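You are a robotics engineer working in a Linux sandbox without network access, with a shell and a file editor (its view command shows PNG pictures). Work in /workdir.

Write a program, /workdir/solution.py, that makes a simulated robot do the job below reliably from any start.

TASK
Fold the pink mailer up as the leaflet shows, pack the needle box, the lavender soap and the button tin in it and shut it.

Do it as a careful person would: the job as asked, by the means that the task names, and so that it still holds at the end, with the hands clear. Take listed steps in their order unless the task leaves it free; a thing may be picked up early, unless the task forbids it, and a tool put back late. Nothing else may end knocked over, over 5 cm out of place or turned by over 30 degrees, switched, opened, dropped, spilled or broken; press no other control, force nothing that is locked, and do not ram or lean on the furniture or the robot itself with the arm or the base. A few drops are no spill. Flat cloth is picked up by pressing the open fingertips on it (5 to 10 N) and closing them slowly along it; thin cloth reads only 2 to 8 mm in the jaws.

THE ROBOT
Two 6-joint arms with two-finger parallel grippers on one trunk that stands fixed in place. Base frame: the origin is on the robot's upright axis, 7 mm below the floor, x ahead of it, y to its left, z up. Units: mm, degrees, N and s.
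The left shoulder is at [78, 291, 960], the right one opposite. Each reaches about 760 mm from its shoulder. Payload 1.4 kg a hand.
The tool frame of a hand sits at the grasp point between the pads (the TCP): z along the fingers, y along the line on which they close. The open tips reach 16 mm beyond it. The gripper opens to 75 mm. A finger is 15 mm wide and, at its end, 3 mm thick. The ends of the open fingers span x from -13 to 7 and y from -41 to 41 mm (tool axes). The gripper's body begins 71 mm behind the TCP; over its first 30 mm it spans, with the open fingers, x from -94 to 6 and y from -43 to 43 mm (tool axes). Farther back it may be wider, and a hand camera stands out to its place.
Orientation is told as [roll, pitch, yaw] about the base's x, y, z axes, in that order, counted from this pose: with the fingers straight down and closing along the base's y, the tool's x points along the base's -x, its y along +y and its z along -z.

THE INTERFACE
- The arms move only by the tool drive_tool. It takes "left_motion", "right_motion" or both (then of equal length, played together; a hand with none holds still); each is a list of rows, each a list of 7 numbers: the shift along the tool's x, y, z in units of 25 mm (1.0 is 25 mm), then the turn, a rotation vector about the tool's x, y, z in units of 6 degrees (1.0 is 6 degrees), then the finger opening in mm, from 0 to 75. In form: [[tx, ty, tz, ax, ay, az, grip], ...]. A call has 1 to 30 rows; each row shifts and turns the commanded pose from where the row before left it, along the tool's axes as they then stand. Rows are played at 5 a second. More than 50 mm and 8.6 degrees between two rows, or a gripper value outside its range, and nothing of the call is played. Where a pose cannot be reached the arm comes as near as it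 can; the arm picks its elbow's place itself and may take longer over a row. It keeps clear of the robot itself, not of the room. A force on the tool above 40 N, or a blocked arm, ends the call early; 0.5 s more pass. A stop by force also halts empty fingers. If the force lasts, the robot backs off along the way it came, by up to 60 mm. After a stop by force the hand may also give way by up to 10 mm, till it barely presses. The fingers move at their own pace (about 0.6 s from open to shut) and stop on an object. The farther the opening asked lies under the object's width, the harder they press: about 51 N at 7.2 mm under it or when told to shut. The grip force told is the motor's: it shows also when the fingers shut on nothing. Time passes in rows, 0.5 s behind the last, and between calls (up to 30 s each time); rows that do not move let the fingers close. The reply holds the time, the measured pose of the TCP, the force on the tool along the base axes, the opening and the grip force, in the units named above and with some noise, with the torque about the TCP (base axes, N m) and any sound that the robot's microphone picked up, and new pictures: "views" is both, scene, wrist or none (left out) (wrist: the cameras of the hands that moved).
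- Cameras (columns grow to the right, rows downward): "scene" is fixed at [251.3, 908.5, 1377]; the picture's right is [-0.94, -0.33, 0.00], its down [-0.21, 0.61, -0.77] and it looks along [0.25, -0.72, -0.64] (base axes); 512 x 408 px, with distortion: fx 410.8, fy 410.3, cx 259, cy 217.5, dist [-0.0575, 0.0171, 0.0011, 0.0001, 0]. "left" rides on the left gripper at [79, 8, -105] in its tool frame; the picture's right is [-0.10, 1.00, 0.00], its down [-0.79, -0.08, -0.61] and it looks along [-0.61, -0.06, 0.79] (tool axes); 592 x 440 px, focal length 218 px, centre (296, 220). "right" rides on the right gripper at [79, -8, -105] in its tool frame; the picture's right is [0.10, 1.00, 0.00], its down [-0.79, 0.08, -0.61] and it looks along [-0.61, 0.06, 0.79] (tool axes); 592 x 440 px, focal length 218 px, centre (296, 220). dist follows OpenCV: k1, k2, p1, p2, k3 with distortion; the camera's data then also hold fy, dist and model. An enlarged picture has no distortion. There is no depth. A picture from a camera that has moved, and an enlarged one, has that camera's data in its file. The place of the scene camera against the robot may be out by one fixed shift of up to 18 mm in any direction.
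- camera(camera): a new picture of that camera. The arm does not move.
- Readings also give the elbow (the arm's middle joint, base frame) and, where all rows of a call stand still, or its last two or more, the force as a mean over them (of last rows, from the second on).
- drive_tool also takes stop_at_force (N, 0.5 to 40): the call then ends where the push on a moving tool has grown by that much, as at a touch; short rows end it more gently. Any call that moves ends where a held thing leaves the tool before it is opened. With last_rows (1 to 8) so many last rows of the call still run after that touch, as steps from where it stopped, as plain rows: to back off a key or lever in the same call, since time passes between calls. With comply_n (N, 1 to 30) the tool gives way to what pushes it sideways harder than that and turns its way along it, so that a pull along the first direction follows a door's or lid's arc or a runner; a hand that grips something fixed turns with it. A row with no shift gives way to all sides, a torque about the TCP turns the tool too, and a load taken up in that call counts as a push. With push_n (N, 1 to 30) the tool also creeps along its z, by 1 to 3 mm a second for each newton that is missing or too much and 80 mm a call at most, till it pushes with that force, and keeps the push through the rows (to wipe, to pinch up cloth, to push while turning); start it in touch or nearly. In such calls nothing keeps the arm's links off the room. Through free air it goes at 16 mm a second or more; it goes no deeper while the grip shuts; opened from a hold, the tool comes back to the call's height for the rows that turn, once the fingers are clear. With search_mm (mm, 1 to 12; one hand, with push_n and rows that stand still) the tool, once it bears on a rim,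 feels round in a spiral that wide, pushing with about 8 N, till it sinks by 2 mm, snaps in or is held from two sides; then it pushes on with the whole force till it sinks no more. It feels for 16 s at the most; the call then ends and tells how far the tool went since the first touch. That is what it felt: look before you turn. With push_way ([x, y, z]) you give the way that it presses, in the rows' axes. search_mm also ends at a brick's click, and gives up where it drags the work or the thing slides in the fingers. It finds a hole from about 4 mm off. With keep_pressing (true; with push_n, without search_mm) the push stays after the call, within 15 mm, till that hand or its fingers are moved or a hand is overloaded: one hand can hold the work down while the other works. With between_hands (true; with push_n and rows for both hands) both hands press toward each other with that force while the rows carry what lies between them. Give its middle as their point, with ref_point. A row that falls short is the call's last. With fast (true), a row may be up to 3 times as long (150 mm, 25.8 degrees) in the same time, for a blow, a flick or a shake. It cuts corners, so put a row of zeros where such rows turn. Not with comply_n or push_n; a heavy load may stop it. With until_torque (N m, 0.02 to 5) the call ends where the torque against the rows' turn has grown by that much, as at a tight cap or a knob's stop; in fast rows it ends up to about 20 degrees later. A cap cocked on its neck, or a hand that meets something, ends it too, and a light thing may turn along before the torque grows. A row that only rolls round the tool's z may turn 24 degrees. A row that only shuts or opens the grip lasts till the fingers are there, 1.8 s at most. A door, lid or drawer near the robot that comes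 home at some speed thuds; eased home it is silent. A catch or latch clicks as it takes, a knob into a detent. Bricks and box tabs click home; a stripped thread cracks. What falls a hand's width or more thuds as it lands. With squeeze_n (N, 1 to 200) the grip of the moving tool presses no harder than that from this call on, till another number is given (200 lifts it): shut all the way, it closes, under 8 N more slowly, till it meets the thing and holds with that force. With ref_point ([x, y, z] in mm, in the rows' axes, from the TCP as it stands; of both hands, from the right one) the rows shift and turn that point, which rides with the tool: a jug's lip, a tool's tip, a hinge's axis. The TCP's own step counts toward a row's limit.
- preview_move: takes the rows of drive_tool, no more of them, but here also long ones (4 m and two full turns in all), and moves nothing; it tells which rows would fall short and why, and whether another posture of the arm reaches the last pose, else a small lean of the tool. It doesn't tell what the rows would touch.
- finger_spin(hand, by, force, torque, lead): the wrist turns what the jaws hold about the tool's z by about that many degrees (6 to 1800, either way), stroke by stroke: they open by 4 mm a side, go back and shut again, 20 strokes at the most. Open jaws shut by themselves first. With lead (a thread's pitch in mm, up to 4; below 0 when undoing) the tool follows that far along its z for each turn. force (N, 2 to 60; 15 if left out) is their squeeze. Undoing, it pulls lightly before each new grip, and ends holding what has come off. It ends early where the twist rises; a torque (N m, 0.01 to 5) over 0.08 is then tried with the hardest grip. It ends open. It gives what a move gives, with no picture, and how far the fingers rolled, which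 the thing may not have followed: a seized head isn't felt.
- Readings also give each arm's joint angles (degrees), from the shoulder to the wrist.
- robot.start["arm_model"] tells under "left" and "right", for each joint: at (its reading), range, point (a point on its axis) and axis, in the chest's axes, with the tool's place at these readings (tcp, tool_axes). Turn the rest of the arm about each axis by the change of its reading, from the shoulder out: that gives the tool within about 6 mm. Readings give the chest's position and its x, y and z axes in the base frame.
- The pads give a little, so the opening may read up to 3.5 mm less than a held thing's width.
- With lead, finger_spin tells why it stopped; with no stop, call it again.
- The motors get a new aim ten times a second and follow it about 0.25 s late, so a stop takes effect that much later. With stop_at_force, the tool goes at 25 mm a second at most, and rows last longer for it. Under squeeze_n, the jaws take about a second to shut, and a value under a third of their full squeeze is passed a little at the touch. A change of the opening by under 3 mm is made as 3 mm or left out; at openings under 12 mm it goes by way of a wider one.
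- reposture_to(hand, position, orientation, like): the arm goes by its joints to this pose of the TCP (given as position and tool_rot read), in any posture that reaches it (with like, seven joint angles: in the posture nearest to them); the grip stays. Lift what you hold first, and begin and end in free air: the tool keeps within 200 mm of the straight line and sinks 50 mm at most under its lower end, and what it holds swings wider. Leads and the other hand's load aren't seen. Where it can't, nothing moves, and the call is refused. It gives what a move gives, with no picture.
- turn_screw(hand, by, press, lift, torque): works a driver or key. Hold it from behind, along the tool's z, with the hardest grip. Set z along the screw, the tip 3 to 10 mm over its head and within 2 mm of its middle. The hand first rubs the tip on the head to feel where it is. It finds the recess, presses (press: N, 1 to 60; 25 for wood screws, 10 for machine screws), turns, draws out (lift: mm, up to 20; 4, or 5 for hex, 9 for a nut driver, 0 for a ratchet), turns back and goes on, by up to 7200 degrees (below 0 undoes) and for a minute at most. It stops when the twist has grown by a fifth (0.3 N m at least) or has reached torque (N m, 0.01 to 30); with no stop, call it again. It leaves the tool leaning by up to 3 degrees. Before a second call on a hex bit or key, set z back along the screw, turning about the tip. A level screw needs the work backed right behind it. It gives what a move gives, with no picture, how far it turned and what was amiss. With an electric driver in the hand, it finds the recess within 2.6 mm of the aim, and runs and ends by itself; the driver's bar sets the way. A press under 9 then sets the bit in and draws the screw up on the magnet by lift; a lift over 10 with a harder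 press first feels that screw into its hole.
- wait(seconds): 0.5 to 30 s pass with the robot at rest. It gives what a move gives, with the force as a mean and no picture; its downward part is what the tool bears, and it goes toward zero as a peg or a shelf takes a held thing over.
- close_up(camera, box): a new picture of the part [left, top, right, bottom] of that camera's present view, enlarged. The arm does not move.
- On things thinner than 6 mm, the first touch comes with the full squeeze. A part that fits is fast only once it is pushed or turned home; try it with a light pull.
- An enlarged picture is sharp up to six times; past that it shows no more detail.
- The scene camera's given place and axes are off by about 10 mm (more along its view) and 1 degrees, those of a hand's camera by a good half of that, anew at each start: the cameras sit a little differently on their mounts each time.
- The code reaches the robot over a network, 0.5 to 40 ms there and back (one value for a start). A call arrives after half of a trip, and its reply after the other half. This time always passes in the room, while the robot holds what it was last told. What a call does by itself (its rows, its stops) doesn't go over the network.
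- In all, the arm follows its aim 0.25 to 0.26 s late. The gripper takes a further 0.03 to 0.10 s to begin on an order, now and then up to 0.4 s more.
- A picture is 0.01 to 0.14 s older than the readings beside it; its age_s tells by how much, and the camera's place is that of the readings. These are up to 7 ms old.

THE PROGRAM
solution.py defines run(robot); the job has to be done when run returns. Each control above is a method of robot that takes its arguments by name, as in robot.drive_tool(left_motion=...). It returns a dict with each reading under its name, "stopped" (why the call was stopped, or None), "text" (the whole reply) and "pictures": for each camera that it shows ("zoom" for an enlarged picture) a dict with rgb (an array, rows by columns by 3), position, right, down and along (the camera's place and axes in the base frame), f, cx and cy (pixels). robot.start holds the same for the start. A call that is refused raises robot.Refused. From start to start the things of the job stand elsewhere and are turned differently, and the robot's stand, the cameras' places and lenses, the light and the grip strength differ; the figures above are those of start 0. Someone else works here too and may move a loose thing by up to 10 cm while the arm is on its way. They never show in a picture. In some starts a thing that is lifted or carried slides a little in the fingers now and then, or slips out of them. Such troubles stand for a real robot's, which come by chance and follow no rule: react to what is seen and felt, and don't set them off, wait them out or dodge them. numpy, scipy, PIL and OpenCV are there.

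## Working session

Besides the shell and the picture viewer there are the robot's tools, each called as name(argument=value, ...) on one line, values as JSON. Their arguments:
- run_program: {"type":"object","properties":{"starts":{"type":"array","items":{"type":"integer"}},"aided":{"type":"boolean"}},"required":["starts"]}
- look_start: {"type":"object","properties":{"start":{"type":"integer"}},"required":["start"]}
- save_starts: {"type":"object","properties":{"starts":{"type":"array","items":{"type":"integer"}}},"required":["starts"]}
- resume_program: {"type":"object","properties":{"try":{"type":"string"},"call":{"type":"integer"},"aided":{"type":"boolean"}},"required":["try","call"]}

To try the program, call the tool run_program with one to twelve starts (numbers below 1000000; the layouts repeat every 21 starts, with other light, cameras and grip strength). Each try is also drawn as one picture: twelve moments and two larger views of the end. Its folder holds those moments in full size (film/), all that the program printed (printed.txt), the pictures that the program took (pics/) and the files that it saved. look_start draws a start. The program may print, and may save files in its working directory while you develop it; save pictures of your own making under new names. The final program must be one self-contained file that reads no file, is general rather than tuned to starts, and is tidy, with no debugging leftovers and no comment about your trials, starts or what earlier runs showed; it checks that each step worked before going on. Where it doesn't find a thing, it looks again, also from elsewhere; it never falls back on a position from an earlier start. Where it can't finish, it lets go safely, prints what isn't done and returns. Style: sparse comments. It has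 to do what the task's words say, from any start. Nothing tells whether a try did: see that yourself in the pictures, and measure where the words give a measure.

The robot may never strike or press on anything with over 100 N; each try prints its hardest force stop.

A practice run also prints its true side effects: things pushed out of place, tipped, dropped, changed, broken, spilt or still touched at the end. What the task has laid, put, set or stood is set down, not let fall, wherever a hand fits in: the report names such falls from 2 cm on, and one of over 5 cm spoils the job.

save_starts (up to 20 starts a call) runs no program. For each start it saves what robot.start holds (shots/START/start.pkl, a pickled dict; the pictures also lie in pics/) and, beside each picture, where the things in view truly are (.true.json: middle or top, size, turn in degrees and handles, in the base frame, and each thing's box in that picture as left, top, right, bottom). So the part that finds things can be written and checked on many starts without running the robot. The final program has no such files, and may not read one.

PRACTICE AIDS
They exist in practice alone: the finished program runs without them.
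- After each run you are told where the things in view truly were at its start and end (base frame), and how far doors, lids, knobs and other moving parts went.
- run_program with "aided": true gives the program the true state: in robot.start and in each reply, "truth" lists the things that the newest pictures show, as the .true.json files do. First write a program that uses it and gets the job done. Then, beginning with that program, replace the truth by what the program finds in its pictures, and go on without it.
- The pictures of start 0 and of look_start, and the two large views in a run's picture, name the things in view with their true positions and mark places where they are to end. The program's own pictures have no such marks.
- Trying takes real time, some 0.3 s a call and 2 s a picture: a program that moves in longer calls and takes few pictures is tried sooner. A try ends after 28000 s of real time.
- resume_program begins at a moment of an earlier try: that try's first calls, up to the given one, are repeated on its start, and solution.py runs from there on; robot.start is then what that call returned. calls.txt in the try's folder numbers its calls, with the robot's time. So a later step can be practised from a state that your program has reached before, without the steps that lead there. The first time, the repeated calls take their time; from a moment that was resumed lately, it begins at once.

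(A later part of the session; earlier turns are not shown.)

```bash
cd /workdir && cat src/70_job.py
```

```text
# ---------------------------------------------------------------- the job

FLOOR_SPOTS = [(0, 0), (45, 0), (-45, 0), (0, -35), (70, -35), (-70, -35)]
SQUARE = vec(400, 20, -85)  # a pose in which most steps are in easy reach


def crosswise(mailer):
    """A pose in which the lid is in easy reach, too."""
    return vec(390, 80, -30) if cos(mailer.yaw) > -0.2 else vec(390, 80, -150)


def angles(start, end, step=18):
    return np.linspace(start, end, int(abs(end - start) / step) + 2)


def lid_edges():
    return [(('wing', s), (s * 100, 229.4), (s * 0.34, 0.94)) for s in (-1, 1)]


def far_pins(mailer, side):
    return pins(mailer, [(-side * u, -5) for u in (50, 65, 25)], 18)


def side_folds(side, values):
    return dict(zip(side_panels(side), values))


class Job(Hands):
    def pry(self, arm, path):
        self.rig.move(arm, path[1], dict(push=-3 * Z, rows=2))
        inward = unit(path[2]['push'] * [1, 1, 0])
        touching = vec(*(path[1]['at'] + 8 * inward)[:2], arm.tip[2])
        self.rig.move(arm, dict(at=touching, step=3), dict(push=path[2]['push'] + inward - 3 * Z, rows=3))
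        self.rig.move(arm, *path[2:-1], dict(rows=5))
        self.note(arm, '.top')  # DEBUG
        self.rig.move(arm, path[-1])

    def shove(self, arm, path, release):
        """Fold a crease as far as a stroke goes, dwell there and ease back by some of its points."""
        self.guide(arm, path[1:] + [dict(path[-1], rows=14)])
        self.rig.move(arm, *[dict(point, push=0 * Z, step=20) for point in path[::-1][:release + 1]])

    def bring_near(self):
        """Push the flat blank to where both hands reach it."""
        for _ in range(3):
            if self.attempt(self.arrange, lid_prying, crosswise(self.mailer), EASY - 6):
                break
        for arm in self.rig.arms:
            self.park(arm)

    def start_lid(self):
        self.pry(*self.prepare(lid_prying, crosswise(self.mailer)))
        self.look({'lid': 16})

    def start_front(self):
        def recipe(mailer):
            shapes = [mailer] + [mailer.tipped(angle).folded({'back': 8}) for angle in angles(0, 55)]
            return ([shoving(shapes, edge, 1, step=20, reach=34) for edge in lid_edges()],
                    pins(mailer, [(u, -108) for u in (30, -30, 70, -70)]))

        self.shove(*self.prepare(recipe, crosswise(self.mailer), 16), 9)
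        self.look({'front': 18})

    def fold_front(self):
        def recipe(mailer):
            shapes = [mailer.folded({'front': angle}) for angle in angles(mailer['front'], 161)]
            return ([shoving(shapes[:-3], ('front', (u, -129.3), (0, -1)), 4) + poking(shapes[-4:], 'front', (u, -114), 4)[2:]
                     for u in (-28, 28)], pins(mailer, [(u, 26) for u in (0, 30, -30)], 27))

        self.shove(*self.prepare(recipe, crosswise(self.mailer), 24), 4)
        self.look({'front': 84})

    def raise_back(self):
        def recipe(mailer):
            shapes = [mailer.folded({'back': angle, 'front': 70}) for angle in angles(mailer['back'], 84)]
            return ([shoving(shapes, edge, 1.6, step=20, reach=34) for edge in lid_edges()],
                    pins(shapes[-2], [(u, -18) for u in (0, 50, -50)], 18, later=()))

        self.shove(*self.prepare(recipe, crosswise(self.mailer), 12), 4)
        self.look({'back': 39, 'lid': 21, 'front': 76})

    def fold_back(self):
        """Take the lid by a wing and press the back wall right down with it, which also bends the lid aside."""
        def recipe(mailer):
            backs = [*np.linspace(mailer['back'], 151, 7), 151, 125, 95]
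            slants = np.interp(range(10), [0, 1, 6], [mailer['back'] + mailer['lid'], 76, 68])
            shapes = [mailer.folded(dict(back=back, lid=slant - back, front=62)) for back, slant in zip(backs, slants)]
            strokes = [leading(shapes, (('wing', s), (s * 108, 203), (s * 0.6, 0.8))) for s in (-1, 1)]
            for points in strokes:
                for point, shape, force in zip(points[2:], shapes, (0, 3, 4, 5, 6, 7, 8, 8, 0, 0)):
                    point['push'] = force * shape.on('back', 0, 0)[1][:, 2]
                points[9]['rows'] = 14
            return strokes, pins(shapes[0], [(u, -28) for u in (0, 45, -45)], 27)

        arm, path = self.prepare(recipe, vec(400, 60, -112))
        self.guide(arm, path[1:10], squeeze_n=40)
        self.rig.move(arm, *path[10:])
        self.look({'back': 72, 'lid': -35})

    def fold_ear(self, wall, side):
        """Fold an ear in, or half of the way where one hand does not reach all of it."""
        def stroke(mailer, end, toll):
            folds = [(angle, 86) for angle in angles(max(mailer[ear] + 15, 26), end, 25)]
            shapes = [mailer.folded(dict(zip((ear, wall), fold))) for fold in folds + [(end, 86), (0.82 * end, 88), (0.63 * end, 93)]]
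            points = leading(shapes, (ear, (side * 133, v * 102), (side * 0.6, v)), 32, 36, steady=6, ease=50, first=mailer)
            points[-5].update(rows=12, toll=toll)
            return points

        def recipe(mailer):
            spots = [(-side * u, w) for u, w in ((40, 0), (65, 0), (15, 0), (70, 30), (70, -30), (130, 0), (-150, 0))]
            return [stroke(mailer, 146, 0), stroke(mailer, 98, 14)][:1 + (mailer[ear] < 25)], pins(mailer, spots, 20)

        ear, v = (wall + ' ear', side), 1 if wall == 'back' else -1
        arm, path = self.prepare(recipe, SQUARE, 30)
        self.guide(arm, path[1:], squeeze_n=8)
        self.look({ear: 0.86 * path[-1]['shape'][ear], wall: 79 - 5 * v})

    def start_side(self, side):
        def recipe(mailer):
            shapes = [mailer.folded({('top', side): angle}) for angle in (0, 2, 18, 36, 54, 72)]
            return ([prying(shapes, (('inner', side), (side * 251, 0), (side, 0)), 9)],
                    pins(mailer, [(side * u, -15) for u in (0, 50, -50)], 26))

        self.pry(*self.prepare(recipe, SQUARE, 22))
        self.look({('inner', side): 27})

    def raise_side(self, side):
        def recipe(mailer):
            now = vec(*[mailer[crease] for crease in side_panels(side)[:3]])
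            folds = [*np.linspace(now, np.maximum(now, (72, 8, 58)), 5), (77, 10, 76), (78, 10, 92)]
            shapes, inner = [mailer.folded(side_folds(side, values)) for values in folds], ('inner', side)
            return ([shoving(shapes[:4], (inner, (side * 251, -8), (side, 0)), 1.2, reach=34)
                     + poking(shapes[3:], inner, (side * 230, -8), 2)[2:]], far_pins(mailer, side))

        self.shove(*self.prepare(recipe, SQUARE, 14), 4)
        self.look(side_folds(side, (46, 4, 50)))

    def open_side(self, side):
        """Unroll a side that has not caught, so that it clears the ears again."""
        arm, path = self.prepare(lambda mailer: ([unrolling(mailer, side)], far_pins(mailer, side)), SQUARE)
        self.guide(arm, path[1:])
        self.look(side_folds(side, (34, 22, 50)))

    def roll_side(self, side):
        def recipe(mailer):
            points = [straddling(mailer.folded(side_folds(side, values)), side, *more) for values, *more in (
                ((62, 10, 66), 18, 12, 43, 28, 1), ((76, 10, 72), 21, 2, 44, 32, 2), ((88, 10, 80), 21, 0, 45, 36, 3),
                ((89, 12, 96), 21, 0, 45, 38, 1), ((90, 12, 116), 24, 0, 46, 38, 4), ((90, 14, 130), 36, 0, 50, 38, 4),
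                ((90, 20, 130), 50, 0, 56, 38, 3))]
            first = dict(points[0], at=points[0]['at'] + mailer.way(75 * side, 0, -8), shape=mailer, push=0 * Z, touch=[])
            holds = far_pins(mailer, side) if second else [dict(clasp(mailer, 'front', -side), then=clasp(mailer, 'back', -side))]
            return [[first, *points, palming(mailer.folded(side_folds(side, (90, 60, 120))), side, 26)]], holds

        second = self.mailer.rolled(-side)
        arm, path = self.prepare(recipe, vec(410, 40, -88), 26)
        sprung, self.mailer = self.mailer.folded(side_folds(side, (52, 36, 74))), path[4]['shape']
        try:
            self.go_down(arm, *path[1:5])
            self.press_home(arm, path[5:], None if second else -side)
        finally:
            self.mailer = sprung
            self.rig.move(arm, dict(grip=min(arm.width + 10, 75), rows=5), dict(push=0 * Z, rows=3),
                          dict(at=vec(*arm.aim[0][:2], self.table.height + 100), spot=0 * Z, step=15))
        self.look(path[-1]['shape'].latched())

    def go_down(self, arm, *path, squeeze=7):
        self.rig.move(arm, *path, squeeze_n=squeeze)
        self.note(arm, '.down')  # DEBUG
        if arm.tip[2] > arm.aim[0][2] + 16:
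            raise Trouble('an inner wall does not go down')

    def ease(self, wall):
        """Turn the clasped wall back from its stop: there it would stand under the side's top."""
        v, (tip, _), (_, axes) = 1 if wall == 'back' else -1, self.holder.aim, self.holder.pose
        crease, back = self.mailer.at(0, v * HALF_DEPTH, 0), turn(self.mailer.way(-v * 5, 0))
        self.rig.move(self.holder, dict(push=-4 * Z, rows=2), dict(at=crease + back @ (tip - crease), axes=back @ axes, rows=3))
        self.note(self.holder, '.ease')  # DEBUG

    def press_home(self, arm, path, open_side):
        """Take a side's inner wall down and press its tabs into their slots; an open side's ears set the walls upright.

        The tabs slide to their slots only with the ridge unloaded, and sink in only while the fingers barely squeeze.
        """
        clicks, (*descent, palm) = self.rig.clicks, path
        if open_side:
            self.ease('front')
        for wall, squeeze in ('back', 6), ('front', 5), ('back', 9), ('front', 14), ('back', 30):
            if open_side:
                self.mailer = self.mailer.folded({'front': 87, 'back': self.mailer['back'] if descent else 83})
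                self.change_hold(clasp(self.mailer, wall, open_side))
                self.note(self.holder, '.' + wall)  # DEBUG
            while descent:
                self.go_down(arm, descent.pop(0))
            self.go_down(arm, dict(palm, push=-11 * Z), squeeze=25)
            self.rig.move(arm, dict(push=-20 * Z, spot=PALM_EDGE, rows=4), dict(grip=17, rows=5))
            if open_side:
                self.ease(wall)
            self.rig.move(arm, dict(at=arm.tip + 7 * Z, push=-2 * Z, rows=4), dict(grip=0, rows=9), squeeze_n=squeeze)
            self.note(arm, '.shut')  # DEBUG
            self.rig.move(arm, palm, dict(rows=4), dict(grip=17, rows=6))
            self.note(arm, '.palm')  # DEBUG
            if self.rig.clicks >= clicks + 2:
                return
            self.rig.move(arm, dict(push=-11 * Z, rows=3))

    def find(self, thing):
        """Look for a thing where it was last, then in the mailer and farther afield."""
        around = [thing.middle + 140 * heading(angle) for angle in (125, -125, 0)]
        for place, slant in (thing.middle, 0.5), (self.mailer.centre, 0.3), *zip(around, (0.5, 0.9, 0.5)):
            if locate(thing, self.watch(place, slant)[:2], 150 + 1.5 * np.linalg.norm(place - thing.middle)):
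                return
        raise Trouble(f'the {thing.name} is not to be seen')

    def pick_up(self, arm, thing, over, grasp, *onward):
        """Look at a thing from close above and take it; returns the path from there on."""
        thing.middle, yaw = grasp['at'] + 5 * Z, thing.yaw
        self.snap(arm, 'over')  # DEBUG
        if not locate(thing, [self.rig.view(arm)], 30) or not thing.round and abs(sin(thing.yaw - yaw)) > 0.15:
            raise Trouble(f'the {thing.name} is not where it was')
        print('  off', (thing.middle - grasp['at'] - 5 * Z).round(), round(thing.yaw - yaw), end=' ')  # DEBUG
        points = [dict(over, options=over['axes'][None], wish=lambda _: 0), dict(grasp, at=thing.middle - 5 * Z), *onward]
        path = self.planner.stroke(arm, points)[1]
        if not path:
            raise Trouble(f'the hand does not reach the {thing.name}')
        self.rig.move(arm, dict(path[1], at=path[1]['at'] + 25 * Z), path[1])
        self.rig.settle(arm)
        self.rig.move(arm, dict(grip=0, rows=7), dict(over, grip=0), squeeze_n=20)
        self.snap(arm, 'held', thing)  # DEBUG
        return path[1:]

    def carry(self, arm, thing, point):
        """Take a thing to a point; if there is no way, it is set down where it has got to."""
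        for _ in range(4):
            thing.middle = vec(*arm.tip[:2], self.table.height + 12)
            if abs(arm.width + 1.5 - thing.size[1]) > 5:
                raise Trouble(f'the {thing.name} is not in the fingers')
            if np.linalg.norm(arm.aim[0] - point['at']) < 1:
                return
            arm.load = thing.size[0] / 2 + 8
            with contextlib.suppress(Trouble):
                self.approach(arm, dict(point, grip=0))
            arm.load = 0
        self.rig.move(arm, dict(at=thing.middle - 8 * Z, step=5), stop_at_force=10)
        raise Trouble(f'there is no way for the {thing.name}')

    def set_down(self, arm, thing, above, down, turned):
        """Set a thing into its slot, as the hand's own camera sees both."""
        self.snap(arm, 'above', thing)  # DEBUG
        view, across = self.rig.view(arm), above['axes'][:, 1]
        thing.middle = due = arm.tip + 5 * turned[:, 2]
        locate(thing, [view], 30, turned)
        slip = np.cross(across, np.cross(thing.middle - due, across))
        drift = fitted([view], self.mailer, [1.5] * len(CREASES)).at(*thing.slot, 0) - self.mailer.at(*thing.slot, 0)
        print('slip', (slip @ self.mailer.axes).round(), 'drift', (drift @ self.mailer.axes).round(), end=' ')  # DEBUG
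        down = dict(down, at=down['at'] + (np.clip(drift, -7, 7) - slip) * [1, 1, 0])
        self.rig.move(arm, dict(down, at=0.75 * down['at'] + 0.25 * above['at'], grip=0))
        self.rig.settle(arm)
        self.rig.move(arm, dict(down, grip=0, step=6), dict(rows=2), dict(down, rows=4))
        self.rig.move(arm, dict(at=above['at'], step=14))
        self.snap(arm, 'after', thing)  # DEBUG
        thing.middle = self.mailer.at(*thing.slot, 10)
        if not outlines_of(thing, self.rig.view(arm), 30):
            raise Trouble(f'the {thing.name} is not seen in the mailer')

    def pack(self, thing):
        def recipe(mailer):
            foot, tilt = mailer.at(*thing.slot, CARD / 2), mailer.way(0, -thing.slot[0] / 3)
            return [carrying(mailer, thing, yaw, foot, mailer.yaw + flip + 90 * (not thing.round), tilt)
                    for yaw in (range(0, 180, 30) if thing.round else [thing.yaw]) for flip in (0, 180)], ()

        self.find(thing)
        if not self.mailer.contains(thing.middle):
            arm, path = self.prepare(recipe, vec(400, -20, -90), 17)
            grasp, above, down = self.pick_up(arm, thing, *path)
            self.carry(arm, thing, above)
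            self.set_down(arm, thing, above, down, above['axes'] @ grasp['axes'].T)
        thing.packed = True
        self.look()

    def fold_tuck(self):
        def recipe(mailer):
            shapes = [mailer.folded({'tuck': angle}) for angle in (*angles(mailer['tuck'], 115, 25), 115, 85)]
            return ([leading(shapes, ('tuck', (s * 64, 286), (s, 0.5)), ease=40) for s in (-1, 1)],
                    ridge_pins(mailer) + wall_grips(mailer, (-1, 1)))

        arm, path = self.prepare(recipe, vec(430, 40, -105))
        self.guide(arm, path[1:], squeeze_n=50)
        self.look({'tuck': 58})

    def start_wing(self, side):
        def recipe(mailer):
            shapes = [mailer.folded({wing: angle}) for angle in (*angles(mailer[wing], 98, 25), 98, 70)]
            return [leading(shapes, (wing, (side * 134, 197), (side, 0.4)), 36, steady=100, ease=45)], wall_grips(mailer, [-side])

        wing = 'wing', side
        arm, path = self.prepare(recipe, vec(420, 20 + side * 40, -89 - side * 17))
        self.guide(arm, path[1:], squeeze_n=30)
        self.look({wing: 50})

    def fold_wing(self, side):
        arm, path = self.prepare(lambda mailer: ([forking(mailer, side)], wall_grips(mailer, [-side])),
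                                 vec(420, 20 + side * 40, -89 - side * 17))
        self.guide(arm, path[1:], squeeze_n=15)
        self.look({('wing', side): 92})

    def raise_lid(self):
        def recipe(mailer):
            shapes = [mailer.folded({'lid': angle}) for angle in angles(mailer['lid'], 22, 14)]
            return [shoving(shapes, ('lid', (s * 87, 222), (s, 0)), 2.5, reach=34) for s in (-1, 1)], ridge_pins(mailer)

        self.arrange(lambda mailer: lid_tucking(mailer.folded({'lid': 6})), SQUARE, 40)
        self.shove(*self.prepare(recipe, SQUARE, 45), 2)
        self.look({'lid': 6})

    def tuck_in(self):
        arm, path = self.prepare(lid_tucking, SQUARE, HARD)
        self.guide(arm, path[1:-2], squeeze_n=30)
        self.let_go()
        self.guide(arm, path[-2:])
        self.rig.move(arm, dict(push=0 * Z, rows=3), dict(at=arm.aim[0] - 70 * arm.aim[1][:, 2]))
        self.look({'lid': 88, 'tuck': 92})
        if self.mailer['lid'] >= 72:
            self.press_lid()

    def press_lid(self):
        def recipe(mailer):
            shapes = [mailer.folded({'lid': angle, 'tuck': 180 - angle}) for angle in angles(min(mailer['lid'], 85), 90)]
            return [[dict(point, wish=upright, steady=100) for point in poking(shapes, 'lid', (0, 220), 6)]], ()

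        arm, path = self.prepare(recipe, SQUARE)
        self.guide(arm, path[1:] + [dict(push=-10 * Z, rows=8)])
        self.rig.move(arm, dict(push=0 * Z, rows=3), path[0])
        self.look({'lid': 91, 'tuck': 89})

    def to_do(self):
        """The steps that the mailer's present state calls for, the most urgent first."""
        mailer = self.mailer
        if not (mailer.rolled(1) or mailer.rolled(-1)):
            if mailer['back'] < 25 and mailer['back'] + mailer['lid'] < 9:
                yield self.start_lid,
            if mailer['front'] < 11:
                yield self.start_front,
            if mailer['front'] < (74 if mailer['back'] < 25 else 62):
                yield self.fold_front,
            if mailer['back'] < 54:
                yield self.raise_back if mailer['back'] < 25 else self.fold_back,
        for side, wall in itertools.product((1, -1), ('front', 'back')):
            if mailer[wall + ' ear', side] < 60:
                yield self.fold_ear, wall, side
        for side in 1, -1:
            if sum(mailer[crease] for crease in side_panels(side)[:3]) < 15:
                yield self.start_side, side
            if not mailer.rolled(side):
                if mailer['top', side] + mailer['inner', side] > 95:
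                    yield self.open_side, side
                yield self.raise_side if mailer['outer', side] < 28 else self.roll_side, side
        for thing in self.table.things:
            if not thing.packed:
                yield self.pack, thing
        if mailer['tuck'] < 42:
            yield self.fold_tuck,
        for side in 1, -1:
            if mailer['wing', side] < 80:
                yield self.start_wing if mailer['wing', side] < 35 else self.fold_wing, side
        if mailer['lid'] < 88:
            yield self.raise_lid if mailer['lid'] < -8 else self.tuck_in if mailer['lid'] < 72 else self.press_lid,

    def undone(self):
        return (['folding the mailer up'] * (not (self.mailer.rolled(1) and self.mailer.rolled(-1)))
                + [f'packing the {thing.name}' for thing in self.table.things if not thing.packed] + ['shutting the mailer'])

    def work(self):
        attempts = collections.Counter()
        while task := next(self.to_do(), None):
            self.failures = attempts[task]
            self.planner.caution *= bool(self.failures)
            attempts[task] += 1
            if self.failures > 3:
                raise Trouble(f'{task[0].__name__} keeps failing')
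            print('>>', task[0].__name__, *[getattr(x, 'name', x) for x in task[1:]], end=' ')  # DEBUG
            self.attempt(*task)


def lid_prying(mailer):
    shapes = [mailer.folded({'lid': angle}) for angle in (0, 1, 16, 32, 48)]
    return [prying(shapes, ('tuck', (u, 307.5), (0, 1)), 8.5) for u in (-40, 40)], pins(mailer, FLOOR_SPOTS, 26)


def lid_tucking(mailer):
    lid, tuck = mailer['lid'], mailer['tuck']
    points = [tucking(mailer, max(lid, least), angle, force=force) for least, angle, force in (
        (11, 76, 2), (14, 92, 3), (18, 108, 3), (24, 120, 3), (36, 123, 3), (46, 125, 3), (55, 125, 3), (63, 122, 3))]
    return [[tucking(mailer, lid, tuck, 22), tucking(mailer, lid, tuck), *points,
             *[lowering(mailer, *values) for values in ((64, 14, 68), (78, 8, 75), (90, 8, 75))]]], ridge_pins(mailer)


def set_up(rig, count, blank=None):
    """Survey the place round the flat blank with some pictures from each hand; returns the job."""
    for _ in range(3):
        try:
            return Job(rig, *survey(rig, blank or discover(rig), things_to_pack(), count))
        except Trouble as trouble:
            blank, last = None, trouble
            print('TROUBLE', trouble)  # DEBUG
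    raise last


def run(robot):
    rig, job = Rig(robot), None
    try:
        job = set_up(rig, 4)
        job.note_survey()  # DEBUG
        job.bring_near()
        job = set_up(rig, 9, job.mailer)
        job.note_survey()  # DEBUG
        job.work()
        print('The mailer is folded, packed and shut.')
    except (Trouble, robot.Refused) as trouble:
        print(f'Stopped: {trouble}. Not done:', ', '.join(job.undone()) if job else 'the whole job')
    if job:
        job.finish()
```

```bash
cd /workdir && cat src/55_strokes.py src/60_work.py
```

```text
# ---------------------------------------------------------------- strokes

def thickness(tools, ways, length=13):
    """How far the end of the shut fingers stands out one way, for each attitude."""
    end = HAND[HAND[:, 2] >= -length]
    return (np.einsum('...ij,...i->...j', tools, ways) @ end[:, :3].T + end[:, 3]).max(-1, keepdims=True)


def beyond(values, limit, scale):
    return (np.maximum(values - limit, 0) / scale) ** 2


def rim(shape, edge):
    """A point on a panel's edge, the way out of the panel there and the way in which the panel folds."""
    panel, point, outward = edge
    place, axes = shape.on(panel, *point)
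    return place, axes @ unit(vec(*outward, 0)), axes[:, 2]


def behind(shape, edge, force=0, gap=0, reach=13, **more):
    """A stroke's point with the fingertips behind a panel, bearing on its edge or just inside of it."""
    place, outward, normal = rim(shape, edge)

    def slope(tools):
        return np.maximum(np.degrees(np.arctan2(-tools[..., 2] @ normal, -tools[..., 2] @ outward)), 0)

    def at(tools):
        angle = slope(tools)[..., None]
        face, back = cos(angle) * normal - sin(angle) * outward, cos(angle) * outward + sin(angle) * normal
        tip = place - back * reach - face * (thickness(tools, face, reach) + CARD / 2 + gap)
        sunk = np.maximum(shape.table + 1 + thickness(tools, -Z) - tip[..., 2:], 0)
        return tip + back * sunk / np.maximum(back[..., 2:], 0.3)

    def wish(tools):
        return beyond(slope(tools), 45, 10) + beyond(-tools[..., 0] @ normal, 0.2, 0.12)

    point = dict(at=at, wish=wish, shape=shape, step=10)
    if gap <= 0:
        point.update(push=force * normal, touch=[edge[0], PANELS[edge[0]][0]])
    return dict(point, **more)


def shoving(shapes, edge, force, **more):
    """A stroke that pushes a panel on through some shapes."""
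    return [behind(shapes[0], edge, gap=12, **more)] + [
        behind(shape, edge, force * min(i, 1), -8 * (i < 2), **more) for i, shape in enumerate(shapes)]


def poking(shapes, panel, spot, force):
    """A stroke that pushes a panel on through some shapes with the very fingertips."""
    def point(shape, gap, push):
        place, axes = shape.on(panel, *spot)
        way = axes[:, 2] * np.sign(force)
        return dict(at=lambda tools: place - way * (thickness(tools, way) + CARD / 2 + gap), shape=shape,
                    push=push * way, step=10)

    return [point(shapes[0], 14, 0)] + [point(shape, 1, abs(force) * min(i, 1)) for i, shape in enumerate(shapes)]


def beside(shape, edge, out, up=-CARD / 2, **more):
    """A stroke's point with the upright fingers' flat side toward the edge of a panel."""
    place, outward, _ = rim(shape, edge)
    level = shape.way(*edge[2])
    options = np.vstack([attitude(-Z, np.cross(Z, level * side)) @ spin(Y, np.arange(-30, 31, 5)) for side in (-1, 1)])
    return dict(at=lambda tools: place + 3 * level + out * outward + (up + 7 * abs(tools[..., 2:, 0])) * Z, shape=shape,
                options=options, wish=lambda tools: (tools[..., 2, 0] / 0.25) ** 2, **{'steady': 100, 'step': 12, **more})


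def prying(shapes, edge, force):
    """A stroke that presses against the edge of a flat panel and so lifts it."""
    lifting = [beside(shape, edge, 0, -1, push=-force * rim(shape, edge)[1], touch=[edge[0]]) for shape in shapes[1:]]
    return [beside(shapes[0], edge, 14, 22), beside(shapes[0], edge, 8), *lifting, beside(shapes[-1], edge, 15, 0, push=0 * Z)]


def nudging(shapes, edge):
    """A stroke that pushes the flat blank by an edge through some poses."""
    pushing = [beside(shape, edge, 0, push=-3 * Z - 2 * shape.way(*edge[2]), touch=NAMES, steady=10) for shape in shapes]
    return [beside(shapes[0], edge, 18, 22), beside(shapes[0], edge, 14), *pushing,
            beside(shapes[-1], edge, 8, 4, push=0 * Z, rows=3), beside(shapes[-1], edge, 14, 25)]


def unrolling(shape, side):
    """A stroke in which the upright fingers pass out between the ears and take a side's inner wall along."""
    def point(u, w, force, touch=side_panels(side)[:3]):
        return dict(at=shape.at(side * u, 0, w), shape=shape, push=shape.way(side * force, 0), touch=touch, step=12,
                    wish=lambda tools: (angle_to(tools[..., 2], -Z) / 12) ** 2 + (tools[..., 0] @ shape.way(3, 0)) ** 2)

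    return [point(40, 70, 0, ()), point(112, 70, 1), point(155, 48, 2), point(228, 25, 2), point(228, 25, 0), point(150, 150, 0)]


def straddling(shape, side, outside, gap, inside, lean, inward=0):
    """A stroke's point with one fingertip on a side's inner wall and one by its outer wall, some way from the top."""
    v = lean - 13
    near = shape.on(('outer', side), side * (171.4 - outside), v, -CARD / 2 - gap)[0]
    far, axes = shape.on(('inner', side), side * (178.2 + inside), v, -CARD / 2)
    return dict(at=(near + far) / 2, grip=min(np.linalg.norm(far - near), 75), options=pinching(far - near),
                touch=side_panels(side),
                wish=lambda tools: ((tools[..., 2] @ shape.way(0, 1) - sin(lean)) / 0.2) ** 2,
                shape=shape, push=2.5 * axes[:, 2] - shape.way(side * inward, 0), step=8, rows=2)


def palming(shape, side, force):
    """A stroke's point with the fingers astride a rolled side and the edge of the gripper's body on its ridge."""
    options = np.array([attitude(shape.way(0, sin(lean), -cos(lean)), shape.way(0, -1)) for lean in (38, 42)])
    return dict(at=lambda tools: shape.at(side * 95, -34, HEIGHT + 3) - tools @ PALM_EDGE, options=options,
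                shape=shape, touch=side_panels(side),
                hug=True, grip=0, push=-force * Z, step=6, rows=4)


def leading(shapes, edge, opening=40, away=45, steady=900, ease=25, first=None, touch=()):
    """A stroke that pinches a panel some way inside its edge and leads it through some shapes.

    If the mailer has another shape at first, the closing fingers take the panel from there.
    """
    def point(shape, back=0, actual=None, **more):
        _, outward, normal = rim(shape, edge)
        place, _, across = rim(actual or shape, edge)
        return dict(at=lambda tools: place - back * np.cross(across, np.cross(tools[..., 2], across)),
                    shape=actual or shape, options=pinching(normal),
                    wish=lambda tools: (angle_to(tools[..., 2], -outward) / ease) ** 2,
                    steady=steady, touch=[edge[0], *touch], step=15, **more)

    frames = [shape.on(edge[0], 0, 0)[1] for shape in shapes]
    led = [point(shape, turned=frame @ last.T) for shape, frame, last in zip(shapes[1:], frames[1:], frames)]
    return [point(shapes[0], away, first, grip=opening), point(shapes[0], 0, first), point(shapes[0], grip=0, rows=7),
            *led, point(shapes[-1], grip=opening, rows=4), point(shapes[-1], away)]


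def carrying(shape, thing, yaw, foot, last_yaw, tilt=0 * Z):
    """A stroke that takes a thing by its sides, across a yaw, and sets it down turned and perhaps on an edge."""
    def lean(tools, up):
        return (angle_to(tools @ vec(sin(15), 0, cos(15)), -up) / 18) ** 2

    def point(place, across, up, grip, steady=900, **more):
        return dict(at=place, options=pinching(across, (-8, 0, 8)), shape=shape, grip=grip, steady=steady, step=14,
                    wish=lambda tools: lean(tools, up), touch=['floor', 'front', 'back'], **more)

    def hidden(tools):
        corners = thing.middle + thing.corners[::3 if thing.round else 1] @ thing.axes.T
        return np.any([shape.cast(corner, grasp + 54 * Z + tools @ EYE - corner) < 1 for corner in corners], 0)

    width, grasp = thing.size[1], vec(*thing.middle[:2], shape.table + BOARD + 3)
    across, change = heading(yaw + 90), turn(tilt) @ turn(Z * (last_yaw - yaw))
    foot, up = foot + width / 2 * sin(np.linalg.norm(tilt)) * Z, change @ Z
    return [dict(point(grasp + 54 * Z, across, Z, width + 20), wish=lambda tools: lean(tools, Z) + 18 * hidden(tools)),
            point(grasp, across, Z, width + 20, 25),
            point(foot + 105 * up, change @ across, up, width, 25, turned=change, roll=360),
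            point(foot + 4 * up, change @ across, up, width + 7)]


def forking(shape, side):
    """A stroke in which one finger sweeps a wing round onto the lid, and the other then meets it from behind."""
    corner, axes = shape.on('lid', side * 87, 192)
    outward, normal = side * axes[:, 0], axes[:, 2]

    def point(out, ahead, grip, angle, **more):
        return dict(at=corner + out * outward + (ahead - grip / 2) * normal, grip=grip, options=pinching(normal),
                    shape=shape.folded({('wing', side): angle}), touch=[('wing', side), 'lid'], steady=60, step=10,
                    wish=lambda tools: (angle_to(tools[..., 2], -outward) / 30) ** 2, **more)

    return [point(62, 36, 52, 55), point(20, 39, 52, 70), point(-12, 42, 52, 112),
            point(-34, 28, 38, 142), point(-38, 3, 0, 175, rows=12), point(-38, 30, 40, 140), point(36, 44, 54, 95)]


def tucking(shape, lid, tuck, gap=0, force=0):
    """A stroke's point with one fingertip on the tuck flap and, once that is bent right in, the other on the lid."""
    shape, tilt = shape.folded({'lid': lid, 'tuck': tuck}), max(lid - 28, 0)
    near, (hinge, axes) = shape.on('tuck', 0, 291, -CARD / 2 - gap)[0], shape.on('lid', 0, 129.8, -CARD / 2)
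    across = shape.way(0, cos(tilt), sin(tilt))
    grip = min((hinge - near) @ axes[:, 2] / (across @ axes[:, 2]) + 18 * (tuck < 120), 75)
    return dict(at=near + across * grip / 2, grip=grip, options=pinching(across), shape=shape, step=8, steady=6, rows=3,
                evenly=True, touch=['lid', 'tuck'], push=force * shape.way(0, sin(18 + lid / 2), -cos(18 + lid / 2)),
                wish=lambda tools: (tools[..., 2] @ shape.way(1, 0) / 0.4) ** 2)


def lowering(shape, lid, tilt, grip):
    """A stroke's point with the rear fingertip on the lid and the other one out in front of the mailer."""
    shape, across = shape.folded({'lid': lid, 'tuck': 180 - lid}), shape.way(0, cos(tilt), sin(tilt))
    return dict(tucking(shape, lid, 180 - lid), at=shape.on('lid', 0, 190, -CARD / 2)[0] - across * grip / 2, grip=grip,
                options=pinching(across), push=-4 * Z, touch=['lid', 'tuck', 'front'], alone=True)


def watching(shape, arm, target, slant):
    """A stroke's point from which a hand's camera looks down on a target, at some slant from that hand's side."""
    way = unit(slant * vec(0.55, -0.8 * np.sign(SHOULDER[arm.side][1]), 0) - Z)
    gaze = unit(GAZE + 0.12 * slant * X)
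    return dict(at=lambda tools: target - tools @ (EYE + (290 + 70 * slant) * gaze), shape=shape, options=ATTITUDES, grip=38,
                room=30, wish=lambda tools: (angle_to(tools @ gaze, way) / 9) ** 2 + 2 * (1 + tools[..., 0, 0]))


def upright(tools):
    return (angle_to(tools[..., 2], -Z) / 22) ** 2 + (tools[..., 2, 1] / 0.3) ** 2


def pins(shape, spots, force=14, **more):
    """Holds that press the shut fingertips on some spots of the flat card."""
    return [dict(at=shape.at(*spot, CARD / 2), push=-force * Z, shape=shape, wish=upright, **more) for spot in spots]


def clasp(shape, wall, side, force=14):
    """A hold that takes an ear and turns it down onto the floor, which also stands its wall upright."""
    ear, v = (wall + ' ear', side), 1 if wall == 'back' else -1
    stood, edge, rest = shape.folded({wall: 93, ear: 90}), (ear, (side * 131, v * 102), (0, v)), 93 - shape[wall]
    fingers = shape.way(0, sin(8 + v * rest / 2), -cos(8 + v * rest / 2))
    return dict(leading([stood], edge, steady=0)[1], at=rim(stood, edge)[0], first=rim(shape, edge)[0], grip=24, push=-force * Z,
                askew=shape.way(-v * rest, 0), roll=360, wish=lambda tools: (angle_to(tools[..., 2], fingers) / 20) ** 2)


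def wall_grips(shape, sides, force=18):
    """Holds that take a finished side by its ridge and press it down."""
    edges = [(('outer', s), (s * 152, v, 3.4), (s, 0)) for v in (0, -12, -24) for s in sides]
    return [dict(leading([shape], edge, ease=40)[1], at=rim(shape, edge)[0], first=rim(shape, edge)[0], grip=30,
                 push=-force * Z, touch=side_panels(edge[0][1]))
            for edge in edges]


def ridge_pins(shape, force=22):
    """Holds that lay the shut fingers across a finished side from outside."""
    def slanting(side):
        way = shape.way(-side * sin(50), 0.15, -cos(50))
        return lambda tools: (angle_to(tools[..., 2], way) / 8) ** 2 + (tools[..., 2, 0] / 0.25) ** 2

    return [dict(at=shape.at(s * 92, -22, HEIGHT + 2), push=-force * Z, shape=shape, wish=slanting(s),
                 touch=[*side_panels(s), ('wing', s)]) for s in (-1, 1)]


# ---------------------------------------------------------------- working with both hands

Plan = collections.namedtuple('Plan', 'cost arm path hold', defaults=[None] * 3)
EASY, HARD = 28, 60  # costs of plans
POSES = np.stack(np.meshgrid(range(320, 501, 15), range(-160, 381, 15), range(-220, 31, 5), indexing='ij'), -1)


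def apart(poses, others):
    """About how many mm the mailer's rim moves between poses."""
    return np.linalg.norm((poses - others) * [1, 1, 3], axis=-1)


def slides(blank):
    """Edges by which the flat blank can be pushed, each with the poses that it then goes through."""
    middle, gyration, step = vec(0, 61, 0), 147, 12
    for panel, point, outward in zip(EDGE_PANEL[::2], EDGE_POINT[::2], EDGE_OUTWARD[::2]):
        along = 17 * np.cross(Z, outward)
        free, *flanks = blank.distance(blank.at(*point) + [16 * outward, along - 3 * outward, -along - 3 * outward] @ blank.axes.T)
        for way in spin(Z, vec(-18, 0, 18)) @ -outward if free > 13 and max(flanks) < 0 else ():
            rate = np.degrees(np.cross(point - middle, way)[2] * step / gyration ** 2)
            yaws = blank.yaw + rate * np.arange(1, 17)
            places = blank.at(*middle) + np.cumsum(spin(Z, yaws - rate / 2) @ way * step, 0) - spin(Z, yaws) @ middle
            yield (NAMES[panel], point[:2], outward[:2]), np.vstack([blank.pose, np.c_[places[:, :2], yaws]])


class Hands:
    """Strokes by one hand while the other holds the mailer down."""

    def __init__(self, rig, mailer, table):
        self.rig, self.mailer, self.table = rig, mailer, table
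        self.planner = Planner(rig, table)
        self.holder, self.opening, self.failures = None, 0, 0

    def travel(self, arm, q, grip=None):
        """Waypoints to a posture; the other hand steps aside if need be."""
        self.rig.confirm(arm)
        with contextlib.suppress(Trouble):
            return self.planner.route(arm, q, self.mailer, grip)
        other = self.rig.other(arm)
        if other is not self.holder:
            self.rig.confirm(other)
            self.rig.move(other, *self.planner.route(other, PARKED[other.side], self.mailer))
        return self.planner.route(arm, q, self.mailer, grip)

    def park(self, arm):
        if span(solve(arm.side, *arm.aim)[0], PARKED[arm.side]) > 8:
            self.rig.move(arm, *self.travel(arm, PARKED[arm.side]))

    def make_way(self, arm, path):
        other = self.rig.other(arm)
        if jostling(np.stack(sweep(arm, path), 1), standing(other)).max() > -10:
            self.park(other)

    def take_hold(self, arm, point):
        self.opening, above = point.get('grip', 0), solve(arm.side, *entry(point, point['axes']))[0]
        pinch = [dict(at=point['first'], step=12), dict(grip=0, rows=7), dict(push=point['push'] / 2)] if self.opening else []
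        self.rig.move(arm, *self.travel(arm, above, self.opening), *pinch, dict(at=point['at'], axes=point['axes'], step=5),
                      dict(push=point['push'], rows=3), squeeze_n=22)
        self.holder = arm

    def let_go(self):
        if self.holder:
            arm, self.holder = self.holder, None
            tip, axes = arm.aim
            self.rig.move(arm, dict(push=0 * Z, rows=2), dict(grip=self.opening, rows=1 + self.opening // 10),
                          dict(at=tip + 10 * Z), dict(at=tip + 10 * Z - (12 + 1.5 * self.opening) * axes[:, 2]))

    def best_hold(self, arm, holds, shapes, others, limit):
        best = np.inf, None
        for rank, hold in enumerate(holds):
            points = [{'later': shapes, 'first': each['at'] + 18 * Z, **each} for each in (hold, hold.get('then')) if each]
            cost, path = self.planner.stroke(arm, points, others, min(limit, best[0]) - rank)
            if path:
                best = cost + rank, path
        return best

    def change_hold(self, hold):
        arm = self.holder
        path = self.best_hold(arm, [hold], (), standing(self.rig.other(arm)), 90)[1]
        if not path:
            raise Trouble('the hands do not reach')
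        self.let_go()
        self.take_hold(arm, path[0])

    def plan(self, strokes, holds=(), limit=HARD):
        """Choose one of some strokes, the hand for it and one of some holds for the other hand."""
        stroke, best = self.planner.stroke, Plan(limit)
        alone = [(*stroke(arm, points, (), limit), points, arm) for points in strokes for arm in self.rig.arms]
        for least, path, points, arm in sorted(alone, key=lambda plan: plan[0]):
            if path and not holds:
                return Plan(least, arm, path)
            other, shapes = self.rig.other(arm), [point['shape'] for point in points if 'alone' not in point][::-2]
            if least + 3 < best.cost:
                more, hold = self.best_hold(other, holds, shapes, sweep(arm, path), best.cost - least)
                best = Plan(least + more, arm, path, hold) if hold else best
            if least + 15 < best.cost:
                tips = [np.tile(point['at'], (2, len(BALL_RADIUS), 1)) for point in path[::-2] if 'alone' not in point]
                more, hold = self.best_hold(other, holds, shapes, tips, best.cost - least)
                if hold:
                    cost, beside = stroke(arm, points, sweep(other, hold), best.cost - more)
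                    best = Plan(cost + more, arm, beside, hold) if beside else best
        return best

    def best_pose(self, recipe, usual, limit):
        """Search the free poses round some usual ones for that in which a step is easiest."""
        odds = np.min([np.linalg.norm((POSES - pose) / [35, 90, 14], axis=-1) + rank
                       for rank, pose in enumerate(np.atleast_2d(usual))], 0)
        poses, odds = POSES[odds < 4.5], odds[odds < 4.5]
        odds[self.table.lack(self.mailer, poses) > 0] = np.inf
        best = None
        for tried in range(30):
            pose = poses[odds.argmin()]
            if odds.min() == np.inf or best is not None and limit < 20 + tried:
                break
            strokes, holds = recipe(self.mailer.moved(*pose))
            plan = self.plan([[dict(point, wary=True) for point in points] for points in strokes], holds, limit)
            best, limit = (pose, plan.cost) if plan.path else (best, limit)
            odds += 1.5 * np.exp(-(((poses - pose) / [25, 50, 10]) ** 2).sum(1))
        print('   best pose', best, round(limit), tried)  # DEBUG
        return best

    def arrange(self, recipe, usual, easy=EASY):
        """Bring the mailer into a pose that suits a step; returns the plan for it.

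        The recipe gives the strokes and holds that would do for the mailer in a given pose.
        """
        goal = None
        for attempt in range(9):
            plan = self.plan(*recipe(self.mailer))
            if plan.cost < easy + 2 * attempt - 10 * self.failures:
                break
            if goal is None or apart(self.mailer.pose, goal) < 15:
                goal = self.best_pose(recipe, usual, plan.cost - 6)
            if goal is None or attempt == 8:
                break
            self.shift(goal)
        print('plan', round(plan.cost), plan.arm and plan.arm.side, end=' ')  # DEBUG
        return plan

    def prepare(self, recipe, usual, easy=EASY):
        """Bring mailer and hands to the beginning of a step; returns the free hand and its path."""
        return self.begin(self.arrange(recipe, usual, easy))

    def begin(self, plan):
        _, arm, path, hold = plan
        if not path:
            raise Trouble('the hands do not reach')
        if hold:
            self.make_way(self.rig.other(arm), hold)
            self.take_hold(self.rig.other(arm), hold[0])
        else:
            self.make_way(arm, path)
        self.approach(arm, path[0])
        return arm, path

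    def approach(self, arm, point):
        self.rig.move(arm, *self.travel(arm, point['q'], point.get('grip', 0)), point, squeeze_n=20)
        self.rig.settle(arm, 2.5, 2)

    def guide(self, arm, path, **options):
        """Go along a path point by point, with as much of each push as the card turns out to take."""
        share = 1
        for point in path:
            push = point.get('push', 0 * Z)
            self.rig.move(arm, dict(point, push=share * push), **options)
            if push.any():
                share = np.clip(0.4 * share + 0.6 * arm.pressing(unit(push)) / np.linalg.norm(push), 0.3, 2)
            self.note(arm, f'g{share:.2f}')  # DEBUG

    def stopover(self, goal):
        """The pose to make for next on a free way to another."""
        start, steps = self.mailer.pose, apart(POSES[:3, :3, :3], POSES[1, 1, 1])
        tight = np.maximum(self.table.lack(self.mailer, np.array([start, goal])), 3).max()
        if self.table.lack(self.mailer, np.linspace(start, goal, 30)).max() <= tight:
            return goal
        toll = 10 * np.maximum(self.table.lack(self.mailer, POSES), 0)
        rest = apart(POSES, goal) ** 2 / 10
        for _ in range(90):
            rest = np.minimum(rest, ndimage.grey_erosion(rest, structure=-steps, mode='nearest') + toll)
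        lengths = (apart(POSES, start) + rest + beyond(-POSES[..., 0], -min(goal[0], 375), 5)).ravel()
        likely = np.argsort(lengths)[:800]
        stops = POSES.reshape(-1, 3)[likely]
        lack = np.maximum(self.table.lack(self.mailer, np.linspace(start, stops, 16)).max(0) - tight, 0)
        return stops[np.argmin(40 * lack + lengths[likely] + 0.5 * rest.ravel()[likely])]

    def nudge(self, goal):
        """The plan for the push that takes the flat blank nearest to a pose."""
        edges, poses = zip(*slides(self.mailer))
        lack = np.maximum(self.table.lack(self.mailer, np.array(poses)), 0)
        left = apart(np.array(poses), goal) + 5 * (np.maximum.accumulate(lack, 1) - lack[:, :1] + lack)
        for _ in range(150):
            which, length = np.unravel_index(left[:, 1:].argmin(), left[:, 1:].shape)
            shapes = [self.mailer.moved(*poses[which][round(i)]) for i in np.linspace(0, length + 1, length // 4 + 2)]
            plan = self.plan([nudging(shapes, edges[which])], limit=EASY)
            if plan.path:
                break
            left[which, max(length - 1, 0):] = np.inf
        return plan

    def tow(self, goal):
        """The plan that leads the mailer toward a pose by its front wall."""
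        start, flat = self.mailer.pose, [('front ear', s) for s in (-1, 1) if self.mailer['front ear', s] < 20]
        for share in (1, 0.6, 0.3):
            shapes = [self.mailer.moved(*pose) for pose in np.linspace(start, start + share * (goal - start), 6)]
            plan = self.plan([leading(shapes, ('front', (u, -103), (0, -1)), 30, touch=flat) for u in (0, -40, 40)])
            if plan.cost < 45:
                break
        return plan

    def shift(self, goal):
        """Slide the mailer toward another pose."""
        plan = (self.tow if self.mailer['front'] > 55 else self.nudge)(self.stopover(goal))
        print('   shift', plan.path and plan.path[-1]['shape'].pose.round(), round(plan.cost), plan.arm and plan.arm.side)  # DEBUG
        arm, path = self.begin(plan)
        self.rig.move(arm, *path[1:-2], dict(rows=2), squeeze_n=30)
        self.note(arm, 'slid')  # DEBUG
        self.rig.move(arm, dict(at=arm.aim[0] + np.clip(arm.aim[0] - arm.tip, -12, 12) * [1, 1, 0], rows=3))
        self.rig.move(arm, *path[-2:])
        self.mailer = path[-1]['shape']
        self.look()

    def watch(self, target, slant=0.9):
        """Let go, and take pictures of a place with all cameras."""
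        self.let_go()
        for arm in sorted(self.rig.arms, key=lambda each: -each.tip[2]):
            path = self.planner.stroke(arm, [watching(self.mailer, arm, target, slant)], standing(self.rig.other(arm)))[1]
            self.rig.move(arm, *self.travel(arm, path[0]['q'] if path else PARKED[arm.side]), dict(grip=75, rows=3))
        scene = View(self.rig.robot.start['pictures']['scene'], self.rig)
        corners = scene.project(target + 230 * np.vstack([np.eye(3), -np.eye(3)]))
        box = np.clip([corners.min(0), corners.max(0)], 0, scene.size).ravel()
        return [*map(self.rig.view, self.rig.arms), self.rig.view(box=box)]

    def look(self, expected=()):
        """See where the mailer is and how its creases stand, some of which should have taken new angles."""
        shapes = [self.mailer.folded(expected), self.mailer] if expected else [self.mailer]
        self.mailer = shapes[0]
        for slant, turns in (0.9, [0]), (0.5, [0, -35, 35]), (0.7, range(-150, 181, 30)):
            spots = [self.mailer.on(name, *PANELS[name][3].mean(0))[0] for name in ('floor', 'floor', 'lid', *expected)]
            views = self.watch(np.mean(spots[:4], 0), slant)
            guesses = [shape.moved(*self.mailer.pose + yaw * Z) for yaw in turns for shape in shapes]
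            self.mailer, seen = follow(views, guesses, list(expected))
            seen = self.see(views, shapes, expected, seen)  # DEBUG
            if seen > 0.33:
                return
        raise Trouble('the mailer is not to be seen')

    def recover(self):
        """Ease both hands off whatever they touch, the holding one last."""
        holder, self.holder = self.holder, None
        for arm in sorted(self.rig.arms, key=lambda each: each is holder):
            with contextlib.suppress(Trouble):
                (tip, axes), grip = arm.pose, min(arm.width + 14, 75) * (arm.width > 1)
                self.rig.move(arm, dict(at=tip, push=0 * Z, spot=0 * Z, grip=grip, rows=4),
                              dict(at=tip + 10 * Z - 45 * axes[:, 2], step=10))

    def attempt(self, step, *arguments):
        """Do a step; after trouble, free the hands and see how things stand."""
        for _ in range(3):
            try:
                return step(*arguments)
            except Trouble as trouble:
                print('TROUBLE', trouble)  # DEBUG
                self.planner.caution += 8 * ('would meet' in str(trouble))
                self.recover()
                step, arguments, last = self.look, (), trouble
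        raise last

    def finish(self):
        for arm in self.rig.arms:
            with contextlib.suppress(Trouble):
                self.let_go()
                self.park(arm)
```

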